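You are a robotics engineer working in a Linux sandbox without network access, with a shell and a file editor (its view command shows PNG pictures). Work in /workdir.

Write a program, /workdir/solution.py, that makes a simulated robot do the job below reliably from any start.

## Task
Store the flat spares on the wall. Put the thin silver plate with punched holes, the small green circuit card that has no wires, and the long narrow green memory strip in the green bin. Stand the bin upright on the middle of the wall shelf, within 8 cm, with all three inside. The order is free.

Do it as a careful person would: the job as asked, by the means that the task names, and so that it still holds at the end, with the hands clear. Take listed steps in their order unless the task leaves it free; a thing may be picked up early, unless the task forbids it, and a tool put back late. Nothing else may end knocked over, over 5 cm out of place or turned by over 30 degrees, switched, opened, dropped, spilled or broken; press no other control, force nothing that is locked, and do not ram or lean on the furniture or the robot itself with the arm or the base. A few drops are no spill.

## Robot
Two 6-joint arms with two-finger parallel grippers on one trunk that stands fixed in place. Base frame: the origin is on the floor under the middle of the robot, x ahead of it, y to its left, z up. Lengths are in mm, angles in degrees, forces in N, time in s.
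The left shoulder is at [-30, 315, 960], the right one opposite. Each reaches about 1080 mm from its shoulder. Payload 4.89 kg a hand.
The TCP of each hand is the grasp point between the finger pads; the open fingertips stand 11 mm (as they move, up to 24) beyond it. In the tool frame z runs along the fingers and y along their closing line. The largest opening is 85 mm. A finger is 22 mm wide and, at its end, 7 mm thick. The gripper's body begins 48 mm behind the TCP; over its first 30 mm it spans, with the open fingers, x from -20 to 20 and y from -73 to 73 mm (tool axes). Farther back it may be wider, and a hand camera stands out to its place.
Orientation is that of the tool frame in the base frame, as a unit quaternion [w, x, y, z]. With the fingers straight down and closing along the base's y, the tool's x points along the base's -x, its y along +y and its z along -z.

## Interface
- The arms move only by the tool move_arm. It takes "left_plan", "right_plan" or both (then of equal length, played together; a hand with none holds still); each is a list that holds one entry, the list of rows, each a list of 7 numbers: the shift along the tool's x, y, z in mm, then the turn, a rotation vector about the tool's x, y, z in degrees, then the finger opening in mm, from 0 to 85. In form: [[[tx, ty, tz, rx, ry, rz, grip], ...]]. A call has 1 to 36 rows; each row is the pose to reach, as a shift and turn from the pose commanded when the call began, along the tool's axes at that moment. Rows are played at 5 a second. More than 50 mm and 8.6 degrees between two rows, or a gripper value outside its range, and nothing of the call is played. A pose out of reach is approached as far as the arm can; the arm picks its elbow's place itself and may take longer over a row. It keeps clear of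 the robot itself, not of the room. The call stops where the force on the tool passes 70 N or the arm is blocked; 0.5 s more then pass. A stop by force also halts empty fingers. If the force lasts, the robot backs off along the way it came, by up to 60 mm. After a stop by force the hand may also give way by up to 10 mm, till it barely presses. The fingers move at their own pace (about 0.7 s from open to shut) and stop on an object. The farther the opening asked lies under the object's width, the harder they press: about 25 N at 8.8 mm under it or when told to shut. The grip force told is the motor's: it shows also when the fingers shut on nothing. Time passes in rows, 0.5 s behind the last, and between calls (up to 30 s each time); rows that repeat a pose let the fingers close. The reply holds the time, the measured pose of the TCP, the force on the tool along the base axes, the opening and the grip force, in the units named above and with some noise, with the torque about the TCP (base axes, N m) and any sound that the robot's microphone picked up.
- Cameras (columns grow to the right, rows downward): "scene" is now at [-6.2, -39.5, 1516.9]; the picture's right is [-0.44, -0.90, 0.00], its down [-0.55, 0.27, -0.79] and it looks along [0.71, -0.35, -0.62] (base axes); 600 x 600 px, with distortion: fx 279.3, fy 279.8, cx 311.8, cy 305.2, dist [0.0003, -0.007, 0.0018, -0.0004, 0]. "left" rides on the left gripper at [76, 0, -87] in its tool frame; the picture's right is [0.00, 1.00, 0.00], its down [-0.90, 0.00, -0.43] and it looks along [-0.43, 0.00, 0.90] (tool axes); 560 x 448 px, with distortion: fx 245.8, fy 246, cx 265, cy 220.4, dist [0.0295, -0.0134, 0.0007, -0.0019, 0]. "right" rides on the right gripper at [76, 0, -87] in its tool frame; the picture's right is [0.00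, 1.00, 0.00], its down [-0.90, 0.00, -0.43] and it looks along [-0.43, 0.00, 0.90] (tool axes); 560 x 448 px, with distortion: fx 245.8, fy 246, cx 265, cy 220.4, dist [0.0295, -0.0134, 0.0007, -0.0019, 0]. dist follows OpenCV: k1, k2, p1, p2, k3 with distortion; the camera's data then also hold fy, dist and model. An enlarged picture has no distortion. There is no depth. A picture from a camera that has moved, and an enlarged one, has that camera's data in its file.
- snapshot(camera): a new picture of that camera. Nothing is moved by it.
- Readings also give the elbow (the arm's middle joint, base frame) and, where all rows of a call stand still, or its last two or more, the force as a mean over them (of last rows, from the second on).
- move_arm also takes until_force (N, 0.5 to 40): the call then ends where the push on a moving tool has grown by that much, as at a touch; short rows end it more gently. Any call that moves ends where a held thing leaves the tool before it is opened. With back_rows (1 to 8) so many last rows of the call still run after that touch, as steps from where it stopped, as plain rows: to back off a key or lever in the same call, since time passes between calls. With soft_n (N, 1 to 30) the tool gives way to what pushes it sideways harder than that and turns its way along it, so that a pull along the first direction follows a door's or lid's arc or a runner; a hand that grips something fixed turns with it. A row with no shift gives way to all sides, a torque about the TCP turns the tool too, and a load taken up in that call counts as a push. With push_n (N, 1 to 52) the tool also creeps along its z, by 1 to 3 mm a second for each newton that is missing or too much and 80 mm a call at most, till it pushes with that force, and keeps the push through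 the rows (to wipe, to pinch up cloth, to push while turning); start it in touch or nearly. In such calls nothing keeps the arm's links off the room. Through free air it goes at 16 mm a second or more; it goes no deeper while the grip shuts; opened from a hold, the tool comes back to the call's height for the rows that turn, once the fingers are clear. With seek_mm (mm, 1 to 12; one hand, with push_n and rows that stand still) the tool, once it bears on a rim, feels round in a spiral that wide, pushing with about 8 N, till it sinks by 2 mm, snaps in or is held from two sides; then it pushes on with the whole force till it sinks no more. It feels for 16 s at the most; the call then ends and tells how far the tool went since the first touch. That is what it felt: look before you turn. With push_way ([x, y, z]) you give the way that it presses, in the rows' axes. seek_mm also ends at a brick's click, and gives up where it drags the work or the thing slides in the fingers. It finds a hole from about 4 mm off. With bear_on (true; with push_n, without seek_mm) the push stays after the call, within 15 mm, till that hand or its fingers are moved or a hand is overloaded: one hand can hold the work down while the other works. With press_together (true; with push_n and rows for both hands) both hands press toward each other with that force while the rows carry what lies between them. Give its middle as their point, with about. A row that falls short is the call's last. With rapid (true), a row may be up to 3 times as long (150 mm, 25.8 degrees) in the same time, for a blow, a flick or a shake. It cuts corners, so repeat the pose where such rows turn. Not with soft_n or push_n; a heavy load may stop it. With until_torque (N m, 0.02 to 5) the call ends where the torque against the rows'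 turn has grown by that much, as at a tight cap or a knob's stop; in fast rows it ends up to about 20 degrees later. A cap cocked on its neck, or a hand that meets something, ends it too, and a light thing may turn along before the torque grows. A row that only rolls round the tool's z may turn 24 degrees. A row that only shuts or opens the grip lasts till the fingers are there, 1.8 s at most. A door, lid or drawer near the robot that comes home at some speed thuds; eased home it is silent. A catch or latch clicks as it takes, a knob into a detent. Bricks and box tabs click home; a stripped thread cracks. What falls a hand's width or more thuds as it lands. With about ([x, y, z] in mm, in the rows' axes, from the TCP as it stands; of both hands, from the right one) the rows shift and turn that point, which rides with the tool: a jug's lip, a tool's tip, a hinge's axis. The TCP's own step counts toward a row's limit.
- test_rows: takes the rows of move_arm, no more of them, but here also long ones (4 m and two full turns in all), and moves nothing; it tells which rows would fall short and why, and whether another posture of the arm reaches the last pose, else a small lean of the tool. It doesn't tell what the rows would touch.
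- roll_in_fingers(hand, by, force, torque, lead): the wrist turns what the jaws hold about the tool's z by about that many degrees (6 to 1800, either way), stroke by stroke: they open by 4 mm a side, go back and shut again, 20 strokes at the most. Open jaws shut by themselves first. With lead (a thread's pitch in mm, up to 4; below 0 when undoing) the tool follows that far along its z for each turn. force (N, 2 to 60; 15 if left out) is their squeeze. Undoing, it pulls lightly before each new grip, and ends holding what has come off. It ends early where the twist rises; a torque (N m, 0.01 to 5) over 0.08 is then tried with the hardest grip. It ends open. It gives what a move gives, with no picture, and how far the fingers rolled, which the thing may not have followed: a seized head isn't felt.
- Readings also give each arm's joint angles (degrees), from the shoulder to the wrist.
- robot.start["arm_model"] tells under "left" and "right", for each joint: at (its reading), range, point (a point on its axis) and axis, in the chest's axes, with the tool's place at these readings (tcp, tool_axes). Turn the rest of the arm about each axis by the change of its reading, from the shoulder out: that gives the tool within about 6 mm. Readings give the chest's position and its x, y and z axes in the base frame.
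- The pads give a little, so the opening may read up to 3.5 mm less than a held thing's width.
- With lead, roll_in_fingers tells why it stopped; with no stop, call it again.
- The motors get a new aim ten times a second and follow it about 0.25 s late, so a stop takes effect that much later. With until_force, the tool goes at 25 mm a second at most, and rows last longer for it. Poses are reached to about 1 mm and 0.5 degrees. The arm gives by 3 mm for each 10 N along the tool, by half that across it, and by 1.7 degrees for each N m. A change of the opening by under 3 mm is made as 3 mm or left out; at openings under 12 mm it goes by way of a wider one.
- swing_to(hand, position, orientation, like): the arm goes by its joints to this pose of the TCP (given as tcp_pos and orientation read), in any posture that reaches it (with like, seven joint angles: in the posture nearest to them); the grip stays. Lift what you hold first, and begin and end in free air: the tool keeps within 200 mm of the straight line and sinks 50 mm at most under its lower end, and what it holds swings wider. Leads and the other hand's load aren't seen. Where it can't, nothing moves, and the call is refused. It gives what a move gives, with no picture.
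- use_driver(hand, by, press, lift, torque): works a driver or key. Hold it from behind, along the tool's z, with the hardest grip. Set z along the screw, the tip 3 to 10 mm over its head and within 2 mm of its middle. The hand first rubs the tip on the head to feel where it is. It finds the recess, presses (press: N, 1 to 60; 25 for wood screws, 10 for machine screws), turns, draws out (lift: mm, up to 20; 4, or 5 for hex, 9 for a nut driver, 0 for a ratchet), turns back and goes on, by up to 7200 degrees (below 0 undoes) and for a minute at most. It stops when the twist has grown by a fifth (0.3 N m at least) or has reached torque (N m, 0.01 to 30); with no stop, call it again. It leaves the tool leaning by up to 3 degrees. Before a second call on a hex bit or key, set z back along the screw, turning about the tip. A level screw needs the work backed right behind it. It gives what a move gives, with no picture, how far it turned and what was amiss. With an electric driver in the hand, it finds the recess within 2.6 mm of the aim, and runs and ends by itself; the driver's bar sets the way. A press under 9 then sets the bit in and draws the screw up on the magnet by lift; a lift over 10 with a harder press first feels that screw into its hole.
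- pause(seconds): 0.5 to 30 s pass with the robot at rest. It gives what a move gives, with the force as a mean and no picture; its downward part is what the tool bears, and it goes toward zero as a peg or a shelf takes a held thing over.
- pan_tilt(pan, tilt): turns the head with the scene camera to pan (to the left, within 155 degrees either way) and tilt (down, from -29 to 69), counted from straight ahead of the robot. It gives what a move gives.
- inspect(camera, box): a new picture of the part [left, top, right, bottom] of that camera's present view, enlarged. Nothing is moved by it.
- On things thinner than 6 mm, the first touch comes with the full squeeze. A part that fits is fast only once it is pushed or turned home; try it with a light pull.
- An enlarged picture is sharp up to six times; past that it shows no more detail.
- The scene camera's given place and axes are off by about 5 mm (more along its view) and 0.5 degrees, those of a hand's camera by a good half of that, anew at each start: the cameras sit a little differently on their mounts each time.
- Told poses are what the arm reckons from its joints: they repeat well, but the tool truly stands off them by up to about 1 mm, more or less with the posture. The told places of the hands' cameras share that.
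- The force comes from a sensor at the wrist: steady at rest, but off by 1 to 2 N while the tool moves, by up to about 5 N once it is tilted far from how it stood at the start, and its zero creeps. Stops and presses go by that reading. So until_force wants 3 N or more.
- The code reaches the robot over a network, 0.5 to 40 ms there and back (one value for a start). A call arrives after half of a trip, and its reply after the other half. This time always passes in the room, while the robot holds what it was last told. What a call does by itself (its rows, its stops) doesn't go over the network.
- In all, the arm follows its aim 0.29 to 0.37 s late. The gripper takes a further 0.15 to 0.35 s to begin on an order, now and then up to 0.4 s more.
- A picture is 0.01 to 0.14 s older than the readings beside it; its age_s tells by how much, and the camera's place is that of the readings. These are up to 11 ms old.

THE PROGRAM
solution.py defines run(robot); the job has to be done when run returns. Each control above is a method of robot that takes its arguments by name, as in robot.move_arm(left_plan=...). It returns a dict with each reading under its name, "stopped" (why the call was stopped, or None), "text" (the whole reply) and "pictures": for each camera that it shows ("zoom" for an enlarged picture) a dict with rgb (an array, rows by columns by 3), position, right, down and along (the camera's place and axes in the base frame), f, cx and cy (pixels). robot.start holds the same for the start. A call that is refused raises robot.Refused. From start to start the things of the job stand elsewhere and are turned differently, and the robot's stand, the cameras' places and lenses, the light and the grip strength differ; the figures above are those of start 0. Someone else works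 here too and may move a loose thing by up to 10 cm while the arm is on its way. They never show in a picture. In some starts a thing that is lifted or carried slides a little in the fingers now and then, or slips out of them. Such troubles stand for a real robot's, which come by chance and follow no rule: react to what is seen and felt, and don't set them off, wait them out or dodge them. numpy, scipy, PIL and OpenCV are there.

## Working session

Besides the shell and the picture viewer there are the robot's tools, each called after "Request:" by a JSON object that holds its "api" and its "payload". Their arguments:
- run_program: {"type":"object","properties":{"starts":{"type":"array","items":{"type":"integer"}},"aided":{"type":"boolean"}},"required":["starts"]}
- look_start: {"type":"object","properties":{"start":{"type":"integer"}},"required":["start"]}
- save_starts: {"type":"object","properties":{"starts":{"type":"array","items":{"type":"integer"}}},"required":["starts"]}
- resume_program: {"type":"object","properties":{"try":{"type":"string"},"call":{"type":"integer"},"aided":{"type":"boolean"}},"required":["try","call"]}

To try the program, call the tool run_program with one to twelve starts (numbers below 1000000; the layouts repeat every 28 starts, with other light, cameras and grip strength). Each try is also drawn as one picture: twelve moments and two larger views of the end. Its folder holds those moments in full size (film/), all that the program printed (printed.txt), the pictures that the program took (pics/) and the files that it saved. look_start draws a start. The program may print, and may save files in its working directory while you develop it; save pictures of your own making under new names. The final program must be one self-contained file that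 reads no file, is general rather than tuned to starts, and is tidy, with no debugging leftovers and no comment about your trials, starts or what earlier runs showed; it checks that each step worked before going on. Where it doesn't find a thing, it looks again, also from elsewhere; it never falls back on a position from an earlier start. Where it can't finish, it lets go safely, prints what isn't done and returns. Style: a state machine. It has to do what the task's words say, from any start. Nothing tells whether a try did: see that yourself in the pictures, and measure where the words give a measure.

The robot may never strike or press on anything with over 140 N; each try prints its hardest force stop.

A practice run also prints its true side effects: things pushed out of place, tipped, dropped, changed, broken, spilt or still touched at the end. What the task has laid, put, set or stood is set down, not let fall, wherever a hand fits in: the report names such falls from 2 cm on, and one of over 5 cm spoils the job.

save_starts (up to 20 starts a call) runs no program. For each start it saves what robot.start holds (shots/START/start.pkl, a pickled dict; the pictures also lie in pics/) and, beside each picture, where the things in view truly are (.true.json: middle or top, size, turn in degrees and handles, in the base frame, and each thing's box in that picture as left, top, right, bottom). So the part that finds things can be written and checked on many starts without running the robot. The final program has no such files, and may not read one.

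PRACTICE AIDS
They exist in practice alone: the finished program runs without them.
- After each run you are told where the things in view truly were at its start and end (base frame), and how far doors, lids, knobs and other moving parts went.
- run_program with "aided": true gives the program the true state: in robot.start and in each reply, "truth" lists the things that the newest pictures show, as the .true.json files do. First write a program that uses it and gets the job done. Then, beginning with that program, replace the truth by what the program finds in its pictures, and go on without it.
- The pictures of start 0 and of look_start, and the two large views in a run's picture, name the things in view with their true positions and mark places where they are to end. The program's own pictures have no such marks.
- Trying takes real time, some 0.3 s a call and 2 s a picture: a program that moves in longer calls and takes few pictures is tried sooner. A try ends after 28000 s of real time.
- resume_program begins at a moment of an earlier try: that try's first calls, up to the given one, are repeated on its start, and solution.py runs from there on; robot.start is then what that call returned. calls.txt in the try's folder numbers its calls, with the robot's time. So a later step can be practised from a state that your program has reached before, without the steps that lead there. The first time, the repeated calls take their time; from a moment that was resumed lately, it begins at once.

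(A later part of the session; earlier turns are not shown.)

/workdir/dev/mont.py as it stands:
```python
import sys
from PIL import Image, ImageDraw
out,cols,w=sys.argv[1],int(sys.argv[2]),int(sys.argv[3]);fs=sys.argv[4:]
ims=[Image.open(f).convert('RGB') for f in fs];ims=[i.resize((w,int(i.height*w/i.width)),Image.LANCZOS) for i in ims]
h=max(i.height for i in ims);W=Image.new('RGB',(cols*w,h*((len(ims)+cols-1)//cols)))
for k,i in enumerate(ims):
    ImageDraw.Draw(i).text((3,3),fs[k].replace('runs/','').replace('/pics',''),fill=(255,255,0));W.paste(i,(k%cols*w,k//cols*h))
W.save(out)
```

Request:
{"api": "run_program", "payload": {"starts": [119,124,125,127,130,139,112,113,114,115,116,117]}}

```text
start 119: the program ran to its end; ended at 311 s after 140 calls; force stops 0; side effects: none; picture: runs/024_start119/film.png
truly, at the start (base frame, mm): port plate middle [442.0, 84.0, 761.0], turned 128.0 degrees; board bin middle [430.0, -170.0, 802.0], turned 0.0 degrees; scrap card middle [449.0, -399.0, 766.0], turned -23.0 degrees; memory module middle [345.0, -406.0, 761.0], turned 63.0 degrees; parts shelf top [900.0, -180.0, 1198.0], turned -90.0 degrees
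truly, at the end (base frame, mm): port plate middle [898.0, -180.0, 1203.0], turned 2.0 degrees; board bin middle [898.0, -184.0, 1240.0], turned 0.0 degrees; scrap card middle [901.0, -150.0, 1214.0], turned -90.0 degrees; memory module middle [902.0, -193.0, 1206.0], turned 92.0 degrees
truly, parts that move: supply rocker switch turns from -11 (shut) to 11 (open) degrees: -11 at the start, -11 to -11 on the way, -11 at the end; compact computer power key slides from 0 (shut) to 3 (open) mm: -0 at the start, -0 to -0 on the way, -0 at the end
Done: all three spares are in the bin on the shelf.
findS surv chooP measE apprP shifP apprP gripP carrP layP checP chooP measE apprP findE apprP shifP apprP shifP apprP gripP carrP layP checP chooP measE apprP shifP apprP gripP carrP layP checP chooP checC apprB gripB carrB stanB checB fini

start 124: the program ran to its end; ended at 335 s after 150 calls; force stops 0; side effects: none; picture: runs/024_start124/film.png
truly, at the start (base frame, mm): port plate middle [426.0, 232.0, 761.0], turned 40.0 degrees; board bin middle [380.0, -120.0, 802.0], turned 0.0 degrees; scrap card middle [419.0, -599.0, 766.0], turned -53.0 degrees; memory module middle [446.0, -430.0, 761.0], turned 97.0 degrees; parts shelf top [850.0, -130.0, 1198.0], turned -90.0 degrees
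truly, at the end (base frame, mm): port plate middle [848.0, -124.0, 1203.0], turned 0.0 degrees; board bin middle [845.0, -127.0, 1240.0], turned 0.0 degrees; memory module middle [846.0, -137.0, 1216.0], turned 89.0 degrees
truly, parts that move: supply rocker switch turns from -11 (shut) to 11 (open) degrees: -11 at the start, -11 to -11 on the way, -11 at the end; scrap scale tare button slides from 0 (shut) to 2 (open) mm: -0 at the start, -0 to -0 on the way, -0 at the end; ctrl key slides from 0 (shut) to 4 (open) mm: -0 at the start, -0 to -0 on the way, -0 at the end; shift key slides from 0 (shut) to 4 (open) mm: -0 at the start, -0 to -0 on the way, -0 at the end; caps key slides from 0 (shut) to 4 (open) mm: -0 at the start, -0 to -0 on the way, -0 at the end; sys key slides from 0 (shut) to 4 (open) mm: -0 at the start, -0 to -0 on the way, -0 at the end; tab key slides from 0 (shut) to 4 (open) mm: -0 at the start, -0 to -0 on the way, -0 at the end; tick key slides from 0 (shut) to 4 (open) mm: -0 at the start, -0 to -0 on the way, -0 at the end
The memory strip lies where no hand gets at it; it is left for later.
Done: all three spares are in the bin on the shelf.
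findS surv chooP measE apprP shifP apprP apprP shifP apprP gripP carrP layP checP chooP measE apprP findE apprP chooP measE apprP shifP apprP gripP carrP layP checP chooP measE apprP shifP apprP gripP carrP layP checP chooP checC apprB gripB carrB stanB checB fini

start 125: the program ran to its end; ended at 393 s after 184 calls; force stops 0; side effects: none; picture: runs/024_start125/film.png
truly, at the start (base frame, mm): port plate middle [349.0, 171.0, 761.0], turned -138.0 degrees; board bin middle [380.0, -120.0, 802.0], turned 0.0 degrees; scrap card middle [389.0, -461.0, 766.0], turned 56.0 degrees; memory module middle [277.0, -315.0, 761.0], turned -104.0 degrees; parts shelf top [850.0, -130.0, 1198.0], turned -90.0 degrees
truly, at the end (base frame, mm): port plate middle [875.0, -151.0, 1203.0], turned -164.0 degrees; board bin middle [850.0, -139.0, 1240.0], turned 0.0 degrees; scrap card middle [883.0, -124.0, 1211.0], turned -72.0 degrees; memory module middle [898.0, -170.0, 1215.0], turned -92.0 degrees
truly, parts that move: supply rocker switch turns from -11 (shut) to 11 (open) degrees: -11 at the start, -11 to -11 on the way, -11 at the end; compact computer power key slides from 0 (shut) to 3 (open) mm: -0 at the start, -0 to -0 on the way, -0 at the end
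The memory strip lies where no hand gets at it; it is left for later.
The memory strip slipped out of the fingers.
Done: all three spares are in the bin on the shelf.
findS surv chooP measE apprP shifP apprP gripP carrP layP checP chooP measE apprP findE apprP chooP measE apprP shifP apprP shifP apprP gripP carrP layP checP chooP measE apprP shifP apprP shifP apprP gripP carrP checP findP measE apprP shifP apprP gripP carrP layP checP chooP checC apprB gripB carrB stanB checB fini

start 127: the program ran to its end; ended at 386 s after 172 calls; force stops 0; side effects: none; picture: runs/024_start127/film.png
truly, at the start (base frame, mm): port plate middle [349.0, 222.0, 761.0], turned 129.0 degrees; board bin middle [380.0, -120.0, 802.0], turned 0.0 degrees; scrap card middle [386.0, -539.0, 766.0], turned -15.0 degrees; memory module middle [309.0, -260.0, 761.0], turned -3.0 degrees; parts shelf top [850.0, -130.0, 1198.0], turned -90.0 degrees
truly, at the end (base frame, mm): port plate middle [846.0, -128.0, 1203.0], turned 180.0 degrees; board bin middle [844.0, -131.0, 1240.0], turned 0.0 degrees; scrap card middle [843.0, -99.0, 1211.0], turned -90.0 degrees; memory module middle [845.0, -138.0, 1217.0], turned -90.0 degrees
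truly, parts that move: supply rocker switch turns from -11 (shut) to 11 (open) degrees: -11 at the start, -11 to -11 on the way, -11 at the end; scrap scale tare button slides from 0 (shut) to 2 (open) mm: -0 at the start, -0 to -0 on the way, -0 at the end; ctrl key slides from 0 (shut) to 4 (open) mm: -0 at the start, -0 to -0 on the way, -0 at the end; shift key slides from 0 (shut) to 4 (open) mm: -0 at the start, -0 to -0 on the way, -0 at the end; caps key slides from 0 (shut) to 4 (open) mm: -0 at the start, -0 to -0 on the way, -0 at the end; sys key slides from 0 (shut) to 4 (open) mm: -0 at the start, -0 to -0 on the way, -0 at the end; tab key slides from 0 (shut) to 4 (open) mm: -0 at the start, -0 to -0 on the way, -0 at the end; tick key slides from 0 (shut) to 4 (open) mm: -0 at the start, -0 to -0 on the way, -0 at the end
The memory strip lies where no hand gets at it; it is left for later.
Done: all three spares are in the bin on the shelf.
findS surv chooP measE apprP shifP apprP apprP shifP apprP gripP carrP layP checP chooP measE apprP findE apprP chooP measE apprP shifP apprP gripP carrP layP checP chooP measE apprP slidP apprP shifP apprP shifP apprP gripP carrP layP checP chooP checC apprB gripB carrB stanB checB fini

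start 130: the program ran to its end; ended at 421 s after 204 calls; force stops 0; side effects: none; picture: runs/024_start130/film.png
truly, at the start (base frame, mm): port plate middle [331.0, 259.0, 761.0], turned 27.0 degrees; board bin middle [380.0, -120.0, 802.0], turned 0.0 degrees; scrap card middle [306.0, -525.0, 766.0], turned 63.0 degrees; memory module middle [288.0, -324.0, 761.0], turned -97.0 degrees; parts shelf top [850.0, -130.0, 1198.0], turned -90.0 degrees
truly, at the end (base frame, mm): port plate middle [852.0, -126.0, 1203.0], turned 180.0 degrees; board bin middle [852.0, -129.0, 1240.0], turned 0.0 degrees; scrap card middle [852.0, -91.0, 1211.0], turned -90.0 degrees; memory module middle [852.0, -142.0, 1215.0], turned -91.0 degrees; parts shelf top [850.0, -130.0, 1198.0], turned -90.0 degrees
truly, parts that move: supply rocker switch turns from -11 (shut) to 11 (open) degrees: -11 at the start, -11 to -11 on the way, -11 at the end; scrap scale tare button slides from 0 (shut) to 2 (open) mm: -0 at the start, -0 to -0 on the way, -0 at the end; ctrl key slides from 0 (shut) to 4 (open) mm: -0 at the start, -0 to -0 on the way, -0 at the end; shift key slides from 0 (shut) to 4 (open) mm: -0 at the start, -0 to -0 on the way, -0 at the end; caps key slides from 0 (shut) to 4 (open) mm: -0 at the start, -0 to -0 on the way, -0 at the end; tab key slides from 0 (shut) to 4 (open) mm: -0 at the start, -0 to -0 on the way, -0 at the end; sys key slides from 0 (shut) to 4 (open) mm: -0 at the start, -0 to -0 on the way, -0 at the end; compact computer power key slides from 0 (shut) to 3 (open) mm: -0 at the start, -0 to -0 on the way, -0 at the end
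The silver plate slipped out of the fingers.
The memory strip lies where no hand gets at it; it is left for later.
The memory strip slipped out of the fingers.
Done: all three spares are in the bin on the shelf.
findS surv chooP measE apprP shifP apprP apprP shifP apprP gripP carrP checP findP measE apprP shifP apprP gripP carrP layP checP chooP measE apprP findE apprP chooP measE apprP shifP apprP gripP carrP layP checP chooP measE apprP shifP apprP gripP carrP checP findP measE apprP shifP apprP gripP carrP layP checP chooP checC apprB gripB carrB stanB checB fini

start 139: the program ran to its end; ended at 310 s after 137 calls; force stops 0; side effects: none; picture: runs/024_start139/film.png
truly, at the start (base frame, mm): port plate middle [423.0, 122.0, 761.0], turned 80.0 degrees; board bin middle [380.0, -120.0, 802.0], turned 0.0 degrees; scrap card middle [428.0, -467.0, 766.0], turned 154.0 degrees; memory module middle [362.0, -360.0, 761.0], turned -54.0 degrees; parts shelf top [850.0, -130.0, 1198.0], turned -90.0 degrees
truly, at the end (base frame, mm): port plate middle [853.0, -127.0, 1203.0], turned 1.0 degrees; board bin middle [852.0, -132.0, 1240.0], turned 0.0 degrees; scrap card middle [855.0, -96.0, 1211.0], turned -89.0 degrees; memory module middle [857.0, -139.0, 1216.0], turned -90.0 degrees
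truly, parts that move: supply rocker switch turns from -11 (shut) to 11 (open) degrees: -11 at the start, -11 to -11 on the way, -11 at the end; compact computer power key slides from 0 (shut) to 3 (open) mm: -0 at the start, -0 to -0 on the way, -0 at the end
The memory strip lies where no hand gets at it; it is left for later.
Done: all three spares are in the bin on the shelf.
findS surv chooP measE apprP shifP apprP gripP carrP layP checP chooP measE apprP findE apprP chooP measE apprP shifP apprP gripP carrP layP checP chooP measE apprP shifP apprP gripP carrP layP checP chooP checC apprB gripB carrB stanB checB fini

start 112: the program ran to its end; ended at 289 s after 131 calls; force stops 0; side effects: none; picture: runs/024_start112/film.png
truly, at the start (base frame, mm): port plate middle [827.0, -63.0, 761.0], turned -88.0 degrees; board bin middle [608.0, -353.0, 802.0], turned -45.0 degrees; scrap card middle [275.0, -555.0, 766.0], turned -130.0 degrees; memory module middle [376.0, -738.0, 761.0], turned 41.0 degrees; parts shelf top [934.0, -693.0, 1198.0], turned -135.0 degrees
truly, at the end (base frame, mm): port plate middle [929.0, -686.0, 1203.0], turned 135.0 degrees; board bin middle [926.0, -693.0, 1240.0], turned -45.0 degrees; scrap card middle [955.0, -661.0, 1214.0], turned 45.0 degrees; memory module middle [920.0, -698.0, 1206.0], turned -135.0 degrees
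truly, parts that move: supply rocker switch turns from -11 (shut) to 11 (open) degrees: -11 at the start, -11 to -11 on the way, -11 at the end; supply fan wheel turns from 0 (shut) to 360 (open) degrees: 0 at the start, 0 to 0 on the way, 0 at the end
Done: all three spares are in the bin on the shelf.
findS surv chooP measE apprP shifP apprP gripP carrP layP checP chooP measE apprP shifP apprP shifP apprP gripP carrP layP checP chooP measE apprP shifP apprP gripP carrP layP checP chooP checC apprB gripB carrB stanB checB fini

start 113: the program ran to its end; ended at 320 s after 152 calls; force stops 0; side effects: none; picture: runs/024_start113/film.png
truly, at the start (base frame, mm): port plate middle [401.0, 150.0, 761.0], turned -86.0 degrees; board bin middle [430.0, -170.0, 802.0], turned 0.0 degrees; scrap card middle [334.0, -469.0, 766.0], turned -7.0 degrees; memory module middle [323.0, -369.0, 761.0], turned 143.0 degrees; parts shelf top [900.0, -180.0, 1198.0], turned -90.0 degrees
truly, at the end (base frame, mm): port plate middle [904.0, -177.0, 1203.0], turned 0.0 degrees; board bin middle [901.0, -179.0, 1240.0], turned 1.0 degrees; scrap card middle [902.0, -145.0, 1211.0], turned -91.0 degrees; memory module middle [903.0, -189.0, 1216.0], turned 91.0 degrees
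truly, parts that move: supply rocker switch turns from -11 (shut) to 11 (open) degrees: -11 at the start, -11 to -11 on the way, -11 at the end; ctrl key slides from 0 (shut) to 4 (open) mm: -0 at the start, -0 to -0 on the way, -0 at the end; shift key slides from 0 (shut) to 4 (open) mm: -0 at the start, -0 to -0 on the way, -0 at the end; caps key slides from 0 (shut) to 4 (open) mm: -0 at the start, -0 to -0 on the way, -0 at the end; sys key slides from 0 (shut) to 4 (open) mm: -0 at the start, -0 to -0 on the way, -0 at the end; tab key slides from 0 (shut) to 4 (open) mm: -0 at the start, -0 to -0 on the way, -0 at the end; tick key slides from 0 (shut) to 4 (open) mm: -0 at the start, -0 to -0 on the way, -0 at the end; alt key slides from 0 (shut) to 4 (open) mm: -0 at the start, -0 to -0 on the way, -0 at the end
The memory strip lies where no hand gets at it; it is left for later.
Done: all three spares are in the bin on the shelf.
findS surv chooP measE apprP shifP apprP apprP shifP apprP gripP carrP layP checP chooP measE apprP findE apprP chooP measE apprP shifP apprP gripP carrP layP checP chooP measE apprP shifP apprP gripP carrP layP checP chooP checC apprB gripB carrB stanB checB fini

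start 114: the program ran to its end; ended at 309 s after 138 calls; force stops 0; side effects: none; picture: runs/024_start114/film.png
truly, at the start (base frame, mm): port plate middle [406.0, 2.0, 761.0], turned -120.0 degrees; board bin middle [380.0, -220.0, 802.0], turned 0.0 degrees; scrap card middle [454.0, -533.0, 766.0], turned -139.0 degrees; memory module middle [406.0, -666.0, 761.0], turned -13.0 degrees; parts shelf top [850.0, -230.0, 1198.0], turned -90.0 degrees
truly, at the end (base frame, mm): port plate middle [851.0, -224.0, 1203.0], turned -180.0 degrees; board bin middle [846.0, -227.0, 1240.0], turned 0.0 degrees; scrap card middle [846.0, -196.0, 1214.0], turned -91.0 degrees
truly, parts that move: supply rocker switch turns from -11 (shut) to 11 (open) degrees: -11 at the start, -11 to -11 on the way, -11 at the end; ctrl key slides from 0 (shut) to 4 (open) mm: -0 at the start, -0 to -0 on the way, -0 at the end; shift key slides from 0 (shut) to 4 (open) mm: -0 at the start, -0 to -0 on the way, -0 at the end; caps key slides from 0 (shut) to 4 (open) mm: -0 at the start, -0 to -0 on the way, -0 at the end; sys key slides from 0 (shut) to 4 (open) mm: -0 at the start, -0 to -0 on the way, -0 at the end; tab key slides from 0 (shut) to 4 (open) mm: -0 at the start, -0 to -0 on the way, -0 at the end; tick key slides from 0 (shut) to 4 (open) mm: -0 at the start, -0 to -0 on the way, -0 at the end; a key slides from 0 (shut) to 4 (open) mm: -0 at the start, -0 to -0 on the way, -0 at the end
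Done: all three spares are in the bin on the shelf.
findS surv chooP measE apprP shifP apprP gripP carrP layP checP chooP measE apprP findE apprP shifP apprP shifP apprP gripP carrP layP checP chooP measE apprP shifP apprP gripP carrP layP checP chooP checC apprB gripB carrB stanB checB fini

start 115: the program ran to its end; ended at 320 s after 145 calls; force stops 0; side effects: none; picture: runs/024_start115/film.png
truly, at the start (base frame, mm): port plate middle [522.0, 85.0, 761.0], turned 160.0 degrees; board bin middle [430.0, -170.0, 802.0], turned 0.0 degrees; scrap card middle [506.0, -331.0, 766.0], turned 158.0 degrees; memory module middle [412.0, -454.0, 761.0], turned 16.0 degrees; parts shelf top [900.0, -180.0, 1198.0], turned -90.0 degrees
truly, at the end (base frame, mm): port plate middle [893.0, -178.0, 1203.0], turned 179.0 degrees; board bin middle [893.0, -182.0, 1240.0], turned 0.0 degrees; scrap card middle [892.0, -149.0, 1214.0], turned -91.0 degrees; memory module middle [891.0, -194.0, 1206.0], turned 90.0 degrees
truly, parts that move: supply rocker switch turns from -11 (shut) to 11 (open) degrees: -11 at the start, -11 to -11 on the way, -11 at the end
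Done: all three spares are in the bin on the shelf.
findS surv chooP measE apprP shifP apprP gripP apprP apprP shifP apprP gripP carrP layP checP chooP measE apprP shifP apprP gripP carrP layP checP chooP measE apprP shifP apprP gripP carrP layP checP chooP checC apprB gripB carrB stanB checB fini

start 116: the program ran to its end; ended at 290 s after 131 calls; force stops 0; side effects: none; picture: runs/024_start116/film.png
truly, at the start (base frame, mm): port plate middle [423.0, 99.0, 761.0], turned 33.0 degrees; board bin middle [430.0, -170.0, 802.0], turned 0.0 degrees; scrap card middle [391.0, -616.0, 766.0], turned 93.0 degrees; memory module middle [379.0, -505.0, 761.0], turned 37.0 degrees; parts shelf top [900.0, -180.0, 1198.0], turned -90.0 degrees
truly, at the end (base frame, mm): port plate middle [904.0, -190.0, 1203.0], turned -1.0 degrees; board bin middle [903.0, -183.0, 1240.0], turned 0.0 degrees; scrap card middle [907.0, -147.0, 1214.0], turned -92.0 degrees; memory module middle [902.0, -189.0, 1206.0], turned -90.0 degrees
truly, parts that move: supply rocker switch turns from -11 (shut) to 11 (open) degrees: -11 at the start, -11 to -11 on the way, -11 at the end
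Done: all three spares are in the bin on the shelf.
findS surv chooP measE apprP shifP apprP gripP carrP layP checP chooP measE apprP shifP apprP shifP apprP gripP carrP layP checP chooP measE apprP shifP apprP gripP carrP layP checP chooP checC apprB gripB carrB stanB checB fini

start 117: the program ran to its end; ended at 296 s after 130 calls; force stops 0; side effects: none; picture: runs/024_start117/film.png
truly, at the start (base frame, mm): port plate middle [375.0, 209.0, 761.0], turned 153.0 degrees; board bin middle [430.0, -170.0, 802.0], turned 0.0 degrees; scrap card middle [357.0, -352.0, 766.0], turned -141.0 degrees; memory module middle [335.0, -494.0, 761.0], turned -1.0 degrees; parts shelf top [900.0, -180.0, 1198.0], turned -90.0 degrees
truly, at the end (base frame, mm): port plate middle [898.0, -179.0, 1203.0], turned 1.0 degrees; board bin middle [896.0, -183.0, 1240.0], turned 0.0 degrees; scrap card middle [897.0, -149.0, 1214.0], turned -90.0 degrees; memory module middle [898.0, -194.0, 1206.0], turned -90.0 degrees
truly, parts that move: supply rocker switch turns from -11 (shut) to 11 (open) degrees: -11 at the start, -11 to -11 on the way, -11 at the end; scrap scale tare button slides from 0 (shut) to 2 (open) mm: -0 at the start, -0 to -0 on the way, -0 at the end; esc key slides from 0 (shut) to 4 (open) mm: -0 at the start, -0 to -0 on the way, -0 at the end; ctrl key slides from 0 (shut) to 4 (open) mm: -0 at the start, -0 to -0 on the way, -0 at the end; shift key slides from 0 (shut) to 4 (open) mm: -0 at the start, -0 to -0 on the way, -0 at the end; caps key slides from 0 (shut) to 4 (open) mm: -0 at the start, -0 to -0 on the way, -0 at the end; sys key slides from 0 (shut) to 4 (open) mm: -0 at the start, -0 to -0 on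 the way, -0 at the end; tab key slides from 0 (shut) to 4 (open) mm: -0 at the start, -0 to -0 on the way, -0 at the end
Done: all three spares are in the bin on the shelf.
findS surv chooP measE apprP shifP apprP gripP carrP layP checP chooP measE apprP findE apprP shifP apprP gripP carrP layP checP chooP measE apprP shifP apprP gripP carrP layP checP chooP checC apprB gripB carrB stanB checB fini
```

```bash
cd /workdir && for s in 124 114 125; do ls runs/024_start$s/pics | grep png | tail -5; done; grep -n "== check_contents" -A40 runs/024_start125/trace.txt | cut -c1-200
```

```text
153_right.png
162_right.png
165_right.png
169_right.png
181_right.png
138_right.png
147_right.png
150_right.png
154_right.png
166_right.png
190_right.png
199_right.png
202_right.png
205_right.png
218_right.png
259:== check_contents  cpu 40
260-     168 t354.0 r n4 [410.5, -124.1, 1040.1] F[1.0, 0.5, 0.4] w84.8/0.1
261-     169 snapshot #30
262-    fit_bin  [378.7, -124.6, 760.1] yaw 90.3 score 0.97
263-    find circuit card [361.5, -199.5, 766.1] yaw 275.7 score 0.57
264-    find silver plate [369.1, -116.1, 766.1] yaw 451.0 score 0.46
265-    fit silver plate [369.1, -116.5, 769.9] yaw 451.1 score 0.46
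266-    find memory strip [385.5, -133.3, 766.1] yaw 272.2 score 0.79
267-    fit memory strip [385.5, -133.3, 771.1] yaw 272.2 score 0.80
268-    fit_bin  [378.6, -124.6, 760.1] yaw 90.3 score 0.97
269-    fit circuit card [557.9, -200.4, 797.8] yaw 230.2 score 0.24
270-    identify circuit card none
271-    fit silver plate [595.3, -99.5, 760.9] yaw 340.4 score 0.20
272-    identify silver plate none
273-== approach_bin  cpu 44
274-     171 t361.3 r n10 [348.4, -27.6, 901.3] F[-0.2, -1.0, -1.5] w31.7/0.1
275-     172 snapshot #31
276-    fit_bin  [375.9, -124.9, 760.1] yaw 90.0 score 0.94
277-== grip_bin  cpu 45
278-     173 t365.4 r n5 [374.4, -25.5, 826.7] F[-0.3, -0.8, -1.3] w31.7/0.1
279-     174 t367.2 r n3 [374.5, -25.5, 826.7] F[-0.6, -0.7, -1.7] w3.2/21.7
280-== carry_bin  cpu 45
281-     175 t371.3 r n17 [373.0, -26.6, 1299.2] F[0.1, -0.7, -4.2] w3.2/21.9
282-     176 t375.2 r n16 [815.7, -41.7, 1299.0] F[-0.8, -0.5, -4.3] w3.2/21.7
283-     177 t377.2 r n3 [846.2, -39.8, 1299.1] F[-0.5, -0.7, -4.3] w3.2/21.6
284-== stand_bin  cpu 45
285-     178 t382.1 r n36 [845.2, -40.0, 1267.2] F[-0.4, -0.9, -1.1] w2.9/21.3 stopped in row 21 (right hand): touch
286-     179 t383.9 r n3 [846.6, -40.5, 1267.3] F[-0.5, -0.7, -1.5] w32.0/0.0
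287-     180 t386.1 r n8 [782.3, -39.8, 1343.3] F[-0.4, -1.2, -1.6] w32.0/0.0
288-== check_bin  cpu 45
289-     182 t388.9 r n11 [513.1, -259.7, 1450.8] F[0.3, -1.5, -1.2] w85.1/0.1
290-     183 snapshot #32
291-    fit_bin  [853.3, -146.1, 1198.2] yaw -90.2 score 0.94
292-    fit_bin  [853.4, -146.2, 1198.2] yaw -90.3 score 0.93
293-    fit_bin  [853.3, -146.0, 1198.2] yaw -90.1 score 0.94
294-== finish  cpu 45
295-     184 t393.0 r n16 [222.5, -698.9, 1360.7] F[0.3, 0.4, 0.4] w85.1/0.0
296-!! Done: all three spares are in the bin on the shelf.
```

View /workdir/runs/024_start125/film.png

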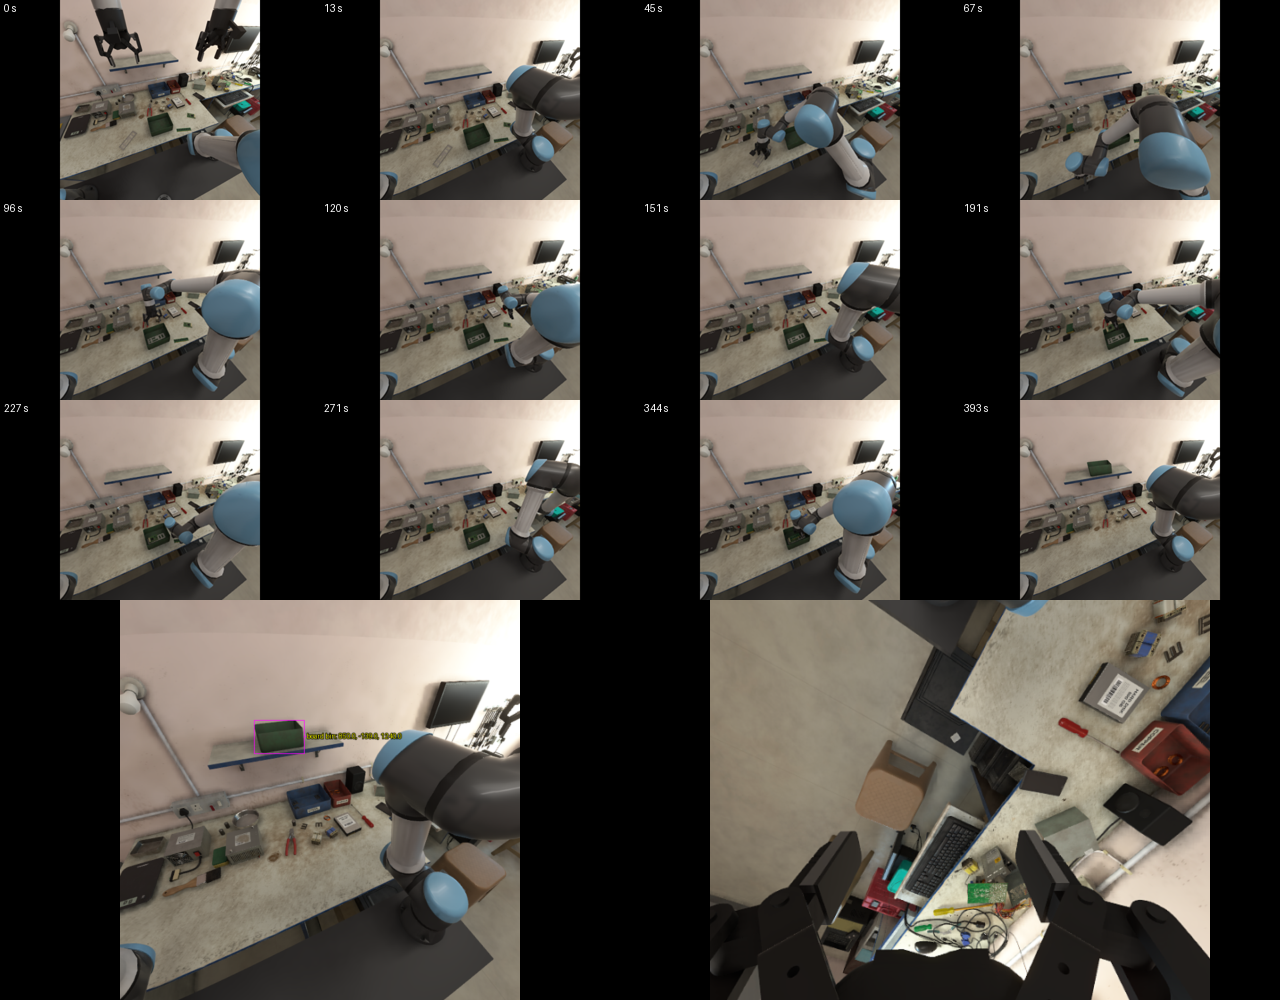

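```bash
cd /workdir && python3 dev/mont.py /tmp/m1.png 3 520 runs/024_start124/pics/165_right.png runs/024_start114/pics/150_right.png runs/024_start125/pics/202_right.png runs/024_start124/pics/181_right.png runs/024_start114/pics/166_right.png runs/024_start125/pics/218_right.png
```

```text
(no output)
```

View /tmp/m1.png

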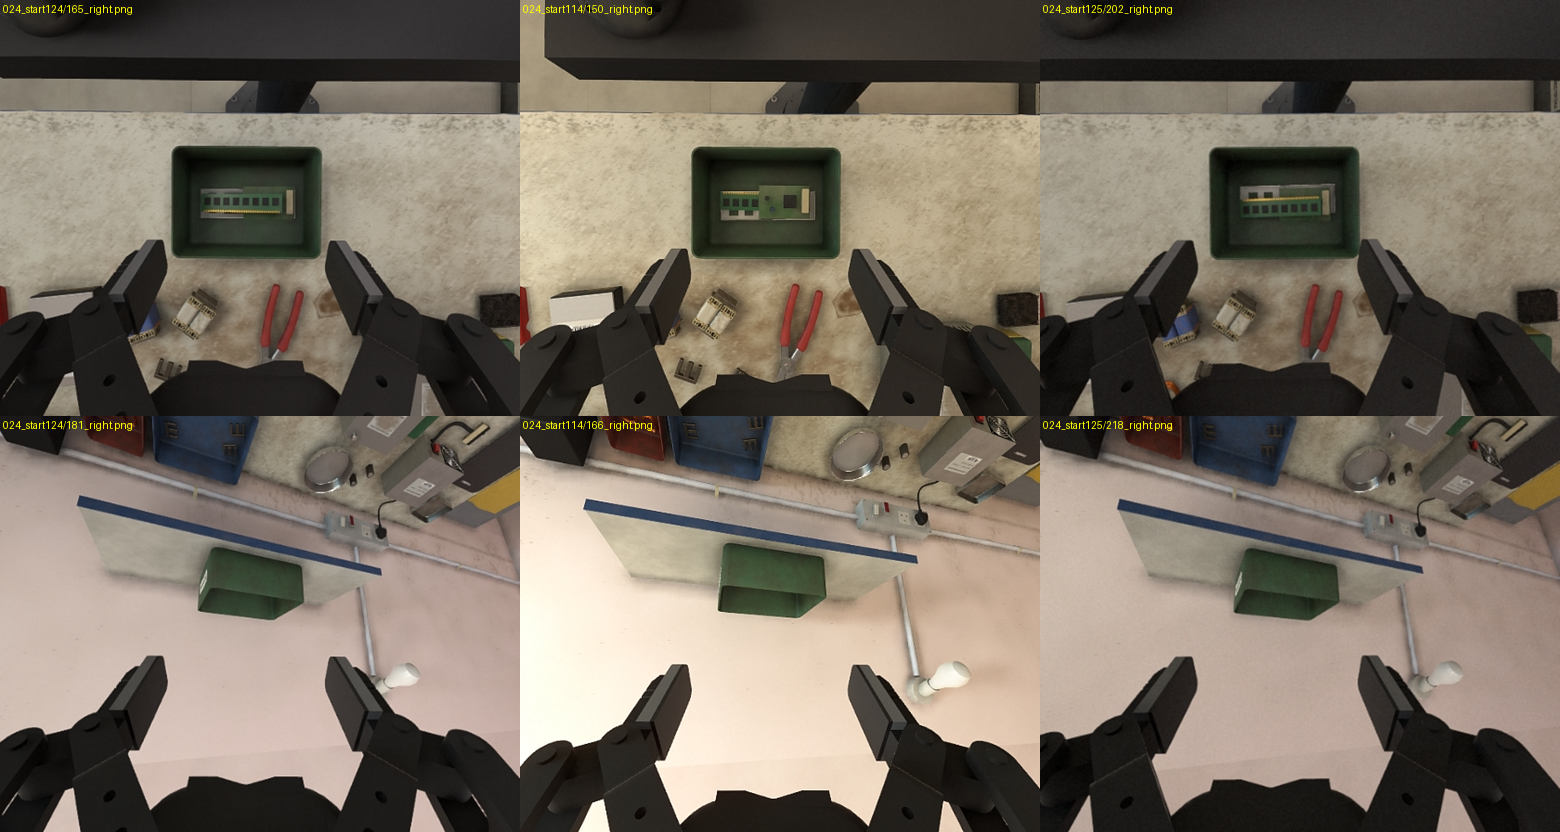

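Request:
{"api": "run_program", "payload": {"starts": [118,120,121,122,123,126,128,129,131,132,133,134]}}

```text
start 118: the program ran to its end; ended at 270 s after 121 calls; force stops 0; side effects: none; picture: runs/025_start118/film.png
truly, at the start (base frame, mm): port plate middle [443.0, 155.0, 761.0], turned 135.0 degrees; board bin middle [430.0, -170.0, 802.0], turned 0.0 degrees; scrap card middle [465.0, -406.0, 766.0], turned -105.0 degrees; memory module middle [333.0, -500.0, 761.0], turned -67.0 degrees; parts shelf top [900.0, -180.0, 1198.0], turned -90.0 degrees
truly, at the end (base frame, mm): port plate middle [913.0, -183.0, 1203.0], turned 179.0 degrees; board bin middle [907.0, -185.0, 1240.0], turned 0.0 degrees; scrap card middle [904.0, -221.0, 1214.0], turned 92.0 degrees; memory module middle [903.0, -173.0, 1206.0], turned -91.0 degrees
truly, parts that move: supply rocker switch turns from -11 (shut) to 11 (open) degrees: -11 at the start, -11 to -11 on the way, -11 at the end
Done: all three spares are in the bin on the shelf.
findS surv chooP measE apprP shifP apprP gripP carrP layP checP chooP measE apprP shifP apprP gripP carrP layP checP chooP measE apprP shifP apprP gripP carrP layP checP chooP checC apprB gripB carrB stanB checB fini

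start 120: the program ran to its end; ended at 352 s after 155 calls; force stops 0; side effects: none; picture: runs/025_start120/film.png
truly, at the start (base frame, mm): port plate middle [860.0, -181.0, 761.0], turned 142.0 degrees; board bin middle [608.0, -353.0, 802.0], turned -45.0 degrees; scrap card middle [385.0, -445.0, 766.0], turned -7.0 degrees; memory module middle [254.0, -623.0, 761.0], turned -46.0 degrees; parts shelf top [934.0, -693.0, 1198.0], turned -135.0 degrees
truly, at the end (base frame, mm): port plate middle [935.0, -695.0, 1203.0], turned 135.0 degrees; board bin middle [933.0, -692.0, 1240.0], turned -45.0 degrees; scrap card middle [915.0, -714.0, 1214.0], turned -139.0 degrees; memory module middle [940.0, -686.0, 1206.0], turned -136.0 degrees; parts shelf top [934.0, -693.0, 1198.0], turned -135.0 degrees
truly, parts that move: supply rocker switch turns from -11 (shut) to 11 (open) degrees: -11 at the start, -11 to -11 on the way, -11 at the end; supply fan wheel turns from 0 (shut) to 360 (open) degrees: 0 at the start, 0 to 0 on the way, 0 at the end; ctrl key slides from 0 (shut) to 4 (open) mm: -0 at the start, -0 to -0 on the way, -0 at the end; shift key slides from 0 (shut) to 4 (open) mm: -0 at the start, -0 to -0 on the way, -0 at the end; caps key slides from 0 (shut) to 4 (open) mm: -0 at the start, -0 to -0 on the way, -0 at the end; sys key slides from 0 (shut) to 4 (open) mm: -0 at the start, -0 to -0 on the way, -0 at the end; tab key slides from 0 (shut) to 4 (open) mm: -0 at the start, -0 to -0 on the way, -0 at the end; tick key slides from 0 (shut) to 4 (open) mm: -0 at the start, -0 to -0 on the way, -0 at the end
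Done: all three spares are in the bin on the shelf.
findS surv chooP measE apprP shifP apprP gripP carrP layP checP chooP measE apprP findE apprP shifP apprP gripP apprP apprP shifP apprP gripP carrP layP checP chooP measE apprP shifP apprP gripP carrP layP checP chooP checC apprB gripB carrB stanB checB fini

start 121: the program ran to its end; ended at 313 s after 150 calls; force stops 0; side effects: none; picture: runs/025_start121/film.png
truly, at the start (base frame, mm): port plate middle [815.0, -119.0, 761.0], turned 162.0 degrees; board bin middle [608.0, -353.0, 802.0], turned -45.0 degrees; scrap card middle [419.0, -637.0, 766.0], turned 46.0 degrees; memory module middle [381.0, -457.0, 761.0], turned 76.0 degrees; parts shelf top [934.0, -693.0, 1198.0], turned -135.0 degrees
truly, at the end (base frame, mm): port plate middle [946.0, -693.0, 1203.0], turned 135.0 degrees; board bin middle [943.0, -695.0, 1240.0], turned -44.0 degrees; scrap card middle [924.0, -718.0, 1214.0], turned 46.0 degrees; memory module middle [949.0, -690.0, 1206.0], turned -135.0 degrees; parts shelf top [934.0, -693.0, 1198.0], turned -135.0 degrees
truly, parts that move: supply rocker switch turns from -11 (shut) to 11 (open) degrees: -11 at the start, -11 to -11 on the way, -11 at the end; supply fan wheel turns from 0 (shut) to 360 (open) degrees: 0 at the start, 0 to 0 on the way, 0 at the end
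Done: all three spares are in the bin on the shelf.
findS surv chooP measE apprP shifP apprP gripP apprP apprP shifP apprP gripP carrP layP checP chooP measE apprP shifP apprP gripP carrP layP checP chooP measE apprP shifP apprP gripP carrP layP checP chooP checC apprB gripB carrB stanB checB fini

start 122: the program ran to its end; ended at 279 s after 127 calls; force stops 0; side effects: none; picture: runs/025_start122/film.png
truly, at the start (base frame, mm): port plate middle [426.0, 142.0, 761.0], turned -38.0 degrees; board bin middle [430.0, -170.0, 802.0], turned 0.0 degrees; scrap card middle [332.0, -596.0, 766.0], turned 18.0 degrees; memory module middle [329.0, -466.0, 761.0], turned -57.0 degrees; parts shelf top [900.0, -180.0, 1198.0], turned -90.0 degrees
truly, at the end (base frame, mm): port plate middle [898.0, -181.0, 1203.0], turned 0.0 degrees; board bin middle [897.0, -180.0, 1240.0], turned 1.0 degrees; scrap card middle [898.0, -148.0, 1214.0], turned -90.0 degrees; memory module middle [899.0, -191.0, 1206.0], turned 90.0 degrees
truly, parts that move: supply rocker switch turns from -11 (shut) to 11 (open) degrees: -11 at the start, -11 to -11 on the way, -11 at the end; tick key slides from 0 (shut) to 4 (open) mm: -0 at the start, -0 to -0 on the way, -0 at the end; ctrl key slides from 0 (shut) to 4 (open) mm: -0 at the start, -0 to -0 on the way, -0 at the end; shift key slides from 0 (shut) to 4 (open) mm: -0 at the start, -0 to -0 on the way, -0 at the end; caps key slides from 0 (shut) to 4 (open) mm: -0 at the start, -0 to -0 on the way, -0 at the end; sys key slides from 0 (shut) to 4 (open) mm: -0 at the start, -0 to -0 on the way, -0 at the end; tab key slides from 0 (shut) to 4 (open) mm: -0 at the start, -0 to -0 on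 the way, -0 at the end; compact computer power key slides from 0 (shut) to 3 (open) mm: -0 at the start, -0 to -0 on the way, -0 at the end
Done: all three spares are in the bin on the shelf.
findS surv chooP measE apprP shifP apprP gripP carrP layP checP chooP measE apprP shifP apprP gripP carrP layP checP chooP measE apprP findE apprP shifP apprP gripP carrP layP checP chooP checC apprB gripB carrB stanB checB fini

start 123: the program ran to its end; ended at 287 s after 126 calls; force stops 0; side effects: none; picture: runs/025_start123/film.png
truly, at the start (base frame, mm): port plate middle [849.0, -128.0, 761.0], turned 118.0 degrees; board bin middle [608.0, -353.0, 802.0], turned -45.0 degrees; scrap card middle [417.0, -662.0, 766.0], turned -128.0 degrees; memory module middle [314.0, -498.0, 761.0], turned -91.0 degrees
truly, at the end (base frame, mm): port plate middle [931.0, -688.0, 1203.0], turned 134.0 degrees; board bin middle [929.0, -689.0, 1240.0], turned -45.0 degrees; scrap card middle [952.0, -666.0, 1214.0], turned -136.0 degrees; memory module middle [921.0, -698.0, 1206.0], turned 45.0 degrees; parts shelf top [934.0, -693.0, 1198.0], turned -135.0 degrees
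truly, parts that move: supply rocker switch turns from -11 (shut) to 11 (open) degrees: -11 at the start, -11 to -11 on the way, -11 at the end; supply fan wheel turns from 0 (shut) to 360 (open) degrees: 0 at the start, 0 to 0 on the way, 0 at the end
Done: all three spares are in the bin on the shelf.
findS surv chooP measE apprP shifP apprP gripP carrP layP checP chooP measE apprP shifP apprP gripP carrP layP checP chooP measE apprP shifP apprP gripP carrP layP checP chooP checC apprB gripB carrB stanB checB fini

start 126: the program ran to its end; ended at 310 s after 133 calls; force stops 0; side effects: none; picture: runs/025_start126/film.png
truly, at the start (base frame, mm): port plate middle [315.0, 266.0, 761.0], turned 87.0 degrees; board bin middle [380.0, -120.0, 802.0], turned 0.0 degrees; scrap card middle [316.0, -560.0, 766.0], turned -155.0 degrees; memory module middle [373.0, -382.0, 761.0], turned 1.0 degrees; parts shelf top [850.0, -130.0, 1198.0], turned -90.0 degrees
truly, at the end (base frame, mm): port plate middle [849.0, -128.0, 1203.0], turned 179.0 degrees; board bin middle [849.0, -132.0, 1240.0], turned 0.0 degrees; memory module middle [848.0, -141.0, 1206.0], turned -91.0 degrees
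truly, parts that move: supply rocker switch turns from -11 (shut) to 11 (open) degrees: -11 at the start, -11 to -11 on the way, -11 at the end; scrap scale tare button slides from 0 (shut) to 2 (open) mm: -0 at the start, -0 to -0 on the way, -0 at the end; supply fan wheel turns from 0 (shut) to 360 (open) degrees: 0 at the start, 0 to 0 on the way, 0 at the end; ctrl key slides from 0 (shut) to 4 (open) mm: -0 at the start, -0 to -0 on the way, -0 at the end; shift key slides from 0 (shut) to 4 (open) mm: -0 at the start, -0 to -0 on the way, -0 at the end; caps key slides from 0 (shut) to 4 (open) mm: -0 at the start, -0 to -0 on the way, -0 at the end; tab key slides from 0 (shut) to 4 (open) mm: -0 at the start, -0 to -0 on the way, -0 at the end; tick key slides from 0 (shut) to 4 (open) mm: -0 at the start, -0 to -0 on the way, -0 at the end
Done: all three spares are in the bin on the shelf.
findS surv chooP measE apprP shifP apprP gripP carrP layP checP chooP measE apprP findE apprP shifP apprP gripP carrP layP checP chooP measE apprP shifP apprP gripP carrP layP checP chooP checC apprB gripB carrB stanB checB fini

start 128: the program ran to its end; ended at 374 s after 177 calls; force stops 0; side effects: none; picture: runs/025_start128/film.png
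truly, at the start (base frame, mm): port plate middle [380.0, -19.0, 761.0], turned 156.0 degrees; board bin middle [380.0, -220.0, 802.0], turned 0.0 degrees; scrap card middle [273.0, -581.0, 766.0], turned 21.0 degrees; memory module middle [455.0, -475.0, 761.0], turned 123.0 degrees; parts shelf top [850.0, -230.0, 1198.0], turned -90.0 degrees
truly, at the end (base frame, mm): port plate middle [846.0, -239.0, 1203.0], turned 174.0 degrees; board bin middle [852.0, -233.0, 1240.0], turned 0.0 degrees; scrap card middle [851.0, -208.0, 1214.0], turned -94.0 degrees; memory module middle [848.0, -253.0, 1206.0], turned 85.0 degrees; parts shelf top [850.0, -230.0, 1198.0], turned -90.0 degrees
truly, parts that move: shift key slides from 0 (shut) to 4 (open) mm: -0 at the start, -0 to -0 on the way, -0 at the end; caps key slides from 0 (shut) to 4 (open) mm: -0 at the start, -0 to -0 on the way, -0 at the end; tab key slides from 0 (shut) to 4 (open) mm: -0 at the start, -0 to -0 on the way, -0 at the end; compact computer power key slides from 0 (shut) to 3 (open) mm: -0 at the start, -0 to -0 on the way, -0 at the end
The circuit card slipped out of the fingers.
Done: all three spares are in the bin on the shelf.
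findS surv chooP measE apprP shifP apprP gripP carrP layP checP chooP measE apprP findE apprP shifP apprP gripP carrP layP checP chooP measE apprP shifP apprP shifP apprP gripP carrP checP findP measE apprP shifP apprP shifP apprP gripP carrP layP checP chooP checC apprB gripB carrB stanB checB fini

start 129: the program ran to its end; ended at 295 s after 131 calls; force stops 0; side effects: none; picture: runs/025_start129/film.png
truly, at the start (base frame, mm): port plate middle [358.0, 176.0, 761.0], turned 31.0 degrees; board bin middle [430.0, -70.0, 802.0], turned 0.0 degrees; scrap card middle [344.0, -288.0, 766.0], turned -140.0 degrees; memory module middle [455.0, -345.0, 761.0], turned -85.0 degrees; parts shelf top [900.0, -80.0, 1198.0], turned -90.0 degrees
truly, at the end (base frame, mm): port plate middle [906.0, -78.0, 1203.0], turned 0.0 degrees; board bin middle [903.0, -82.0, 1240.0], turned 0.0 degrees; scrap card middle [905.0, -47.0, 1214.0], turned -89.0 degrees; memory module middle [905.0, -92.0, 1206.0], turned -91.0 degrees
truly, parts that move: ctrl key slides from 0 (shut) to 4 (open) mm: -0 at the start, -0 to -0 on the way, -0 at the end; shift key slides from 0 (shut) to 4 (open) mm: -0 at the start, -0 to -0 on the way, -0 at the end; caps key slides from 0 (shut) to 4 (open) mm: -0 at the start, -0 to -0 on the way, -0 at the end; tab key slides from 0 (shut) to 4 (open) mm: -0 at the start, -0 to -0 on the way, -0 at the end; tick key slides from 0 (shut) to 4 (open) mm: -0 at the start, -0 to -0 on the way, -0 at the end; compact computer power key slides from 0 (shut) to 3 (open) mm: -0 at the start, -0 to -0 on the way, -0 at the end
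Done: all three spares are in the bin on the shelf.
findS surv chooP measE apprP shifP apprP gripP carrP layP checP chooP measE apprP findE apprP shifP apprP gripP carrP layP checP chooP measE apprP shifP apprP gripP carrP layP checP chooP checC apprB gripB carrB stanB checB fini

start 131: the program ran to its end; ended at 425 s after 202 calls; force stops 0; side effects: none; picture: runs/025_start131/film.png
truly, at the start (base frame, mm): port plate middle [476.0, 52.0, 761.0], turned 51.0 degrees; board bin middle [430.0, -170.0, 802.0], turned 0.0 degrees; scrap card middle [425.0, -594.0, 766.0], turned 163.0 degrees; memory module middle [359.0, -426.0, 761.0], turned -134.0 degrees; parts shelf top [900.0, -180.0, 1198.0], turned -90.0 degrees
truly, at the end (base frame, mm): port plate middle [891.0, -177.0, 1203.0], turned 0.0 degrees; board bin middle [890.0, -181.0, 1240.0], turned 0.0 degrees; scrap card middle [890.0, -150.0, 1211.0], turned -92.0 degrees; memory module middle [889.0, -197.0, 1215.0], turned -90.0 degrees
truly, parts that move: ctrl key slides from 0 (shut) to 4 (open) mm: -0 at the start, -0 to -0 on the way, -0 at the end; shift key slides from 0 (shut) to 4 (open) mm: -0 at the start, -0 to -0 on the way, -0 at the end; caps key slides from 0 (shut) to 4 (open) mm: -0 at the start, -0 to -0 on the way, -0 at the end; compact computer power key slides from 0 (shut) to 3 (open) mm: -0 at the start, -0 to -0 on the way, -0 at the end; tab key slides from 0 (shut) to 4 (open) mm: -0 at the start, -0 to -0 on the way, -0 at the end; tick key slides from 0 (shut) to 4 (open) mm: -0 at the start, -0 to -0 on the way, -0 at the end
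The memory strip lies where no hand gets at it; it is left for later.
The circuit card slipped out of the fingers.
The circuit card slipped out of the fingers.
Done: all three spares are in the bin on the shelf.
findS surv chooP measE apprP shifP apprP gripP carrP layP checP chooP measE apprP findE apprP chooP measE apprP shifP apprP shifP apprP gripP carrP checP findP measE apprP shifP apprP gripP carrP checP findP measE apprP shifP apprP gripP carrP layP checP chooP measE apprP shifP apprP gripP carrP layP checP chooP checC apprB gripB carrB stanB checB fini

start 132: the program ran to its end; ended at 382 s after 174 calls; force stops 0; side effects: none; picture: runs/025_start132/film.png
truly, at the start (base frame, mm): port plate middle [397.0, 229.0, 761.0], turned -77.0 degrees; board bin middle [430.0, -170.0, 802.0], turned 0.0 degrees; scrap card middle [498.0, -598.0, 766.0], turned -33.0 degrees; memory module middle [355.0, -410.0, 761.0], turned 149.0 degrees
truly, at the end (base frame, mm): port plate middle [890.0, -181.0, 1203.0], turned 179.0 degrees; board bin middle [893.0, -181.0, 1240.0], turned -1.0 degrees; memory module middle [895.0, -173.0, 1206.0], turned 90.0 degrees
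truly, parts that move: supply rocker switch turns from -11 (shut) to 11 (open) degrees: -11 at the start, -11 to -11 on the way, -11 at the end; scrap scale tare button slides from 0 (shut) to 2 (open) mm: -0 at the start, -0 to -0 on the way, -0 at the end; supply fan wheel turns from 0 (shut) to 360 (open) degrees: 0 at the start, 0 to 0 on the way, 0 at the end; compact computer power key slides from 0 (shut) to 3 (open) mm: -0 at the start, -0 to -0 on the way, -0 at the end
Done: all three spares are in the bin on the shelf.
findS surv chooP measE apprP shifP apprP apprP shifP apprP gripP carrP layP checP chooP measE apprP findE apprP shifP apprP shifP apprP gripP carrP layP checP chooP measE apprP shifP apprP shifP apprP shifP apprP gripP carrP layP checP chooP checC apprB gripB carrB stanB checB fini

start 133: the program ran to its end; ended at 295 s after 131 calls; force stops 0; side effects: none; picture: runs/025_start133/film.png
truly, at the start (base frame, mm): port plate middle [410.0, 215.0, 761.0], turned -131.0 degrees; board bin middle [430.0, -170.0, 802.0], turned 0.0 degrees; scrap card middle [352.0, -502.0, 766.0], turned 34.0 degrees; memory module middle [493.0, -524.0, 761.0], turned 62.0 degrees
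truly, at the end (base frame, mm): port plate middle [898.0, -178.0, 1203.0], turned 179.0 degrees; board bin middle [902.0, -181.0, 1240.0], turned 0.0 degrees; scrap card middle [904.0, -210.0, 1214.0], turned -90.0 degrees; memory module middle [902.0, -169.0, 1206.0], turned 90.0 degrees
truly, parts that move: supply rocker switch turns from -11 (shut) to 11 (open) degrees: -11 at the start, -11 to -11 on the way, -11 at the end; scrap scale tare button slides from 0 (shut) to 2 (open) mm: -0 at the start, -0 to -0 on the way, -0 at the end; ctrl key slides from 0 (shut) to 4 (open) mm: -0 at the start, -0 to -0 on the way, -0 at the end; shift key slides from 0 (shut) to 4 (open) mm: -0 at the start, -0 to -0 on the way, -0 at the end; caps key slides from 0 (shut) to 4 (open) mm: -0 at the start, -0 to -0 on the way, -0 at the end; sys key slides from 0 (shut) to 4 (open) mm: -0 at the start, -0 to -0 on the way, -0 at the end; tab key slides from 0 (shut) to 4 (open) mm: -0 at the start, -0 to -0 on the way, -0 at the end; tick key slides from 0 (shut) to 4 (open) mm: -0 at the start, -0 to -0 on the way, -0 at the end
Done: all three spares are in the bin on the shelf.
findS surv chooP measE apprP shifP apprP gripP carrP layP checP chooP measE apprP shifP apprP gripP carrP layP checP chooP measE apprP findE apprP shifP apprP gripP carrP layP checP chooP checC apprB gripB carrB stanB checB fini

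start 134: the program ran to its end; ended at 295 s after 130 calls; force stops 0; side effects: none; picture: runs/025_start134/film.png
truly, at the start (base frame, mm): port plate middle [363.0, 217.0, 761.0], turned 46.0 degrees; board bin middle [380.0, -120.0, 802.0], turned 0.0 degrees; scrap card middle [295.0, -557.0, 766.0], turned 68.0 degrees; memory module middle [345.0, -386.0, 761.0], turned 146.0 degrees; parts shelf top [850.0, -130.0, 1198.0], turned -90.0 degrees
truly, at the end (base frame, mm): port plate middle [849.0, -126.0, 1203.0], turned -1.0 degrees; board bin middle [849.0, -125.0, 1240.0], turned 0.0 degrees; scrap card middle [849.0, -89.0, 1214.0], turned -92.0 degrees; memory module middle [846.0, -135.0, 1206.0], turned 88.0 degrees
truly, parts that move: supply rocker switch turns from -11 (shut) to 11 (open) degrees: -11 at the start, -11 to -11 on the way, -11 at the end; shift key slides from 0 (shut) to 4 (open) mm: -0 at the start, -0 to -0 on the way, -0 at the end; caps key slides from 0 (shut) to 4 (open) mm: -0 at the start, -0 to -0 on the way, -0 at the end; tab key slides from 0 (shut) to 4 (open) mm: -0 at the start, -0 to -0 on the way, -0 at the end; compact computer power key slides from 0 (shut) to 3 (open) mm: -0 at the start, -0 to -0 on the way, -0 at the end
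Done: all three spares are in the bin on the shelf.
findS surv chooP measE apprP shifP apprP gripP carrP layP checP chooP measE apprP findE apprP shifP apprP gripP carrP layP checP chooP measE apprP shifP apprP gripP carrP layP checP chooP checC apprB gripB carrB stanB checB fini
```

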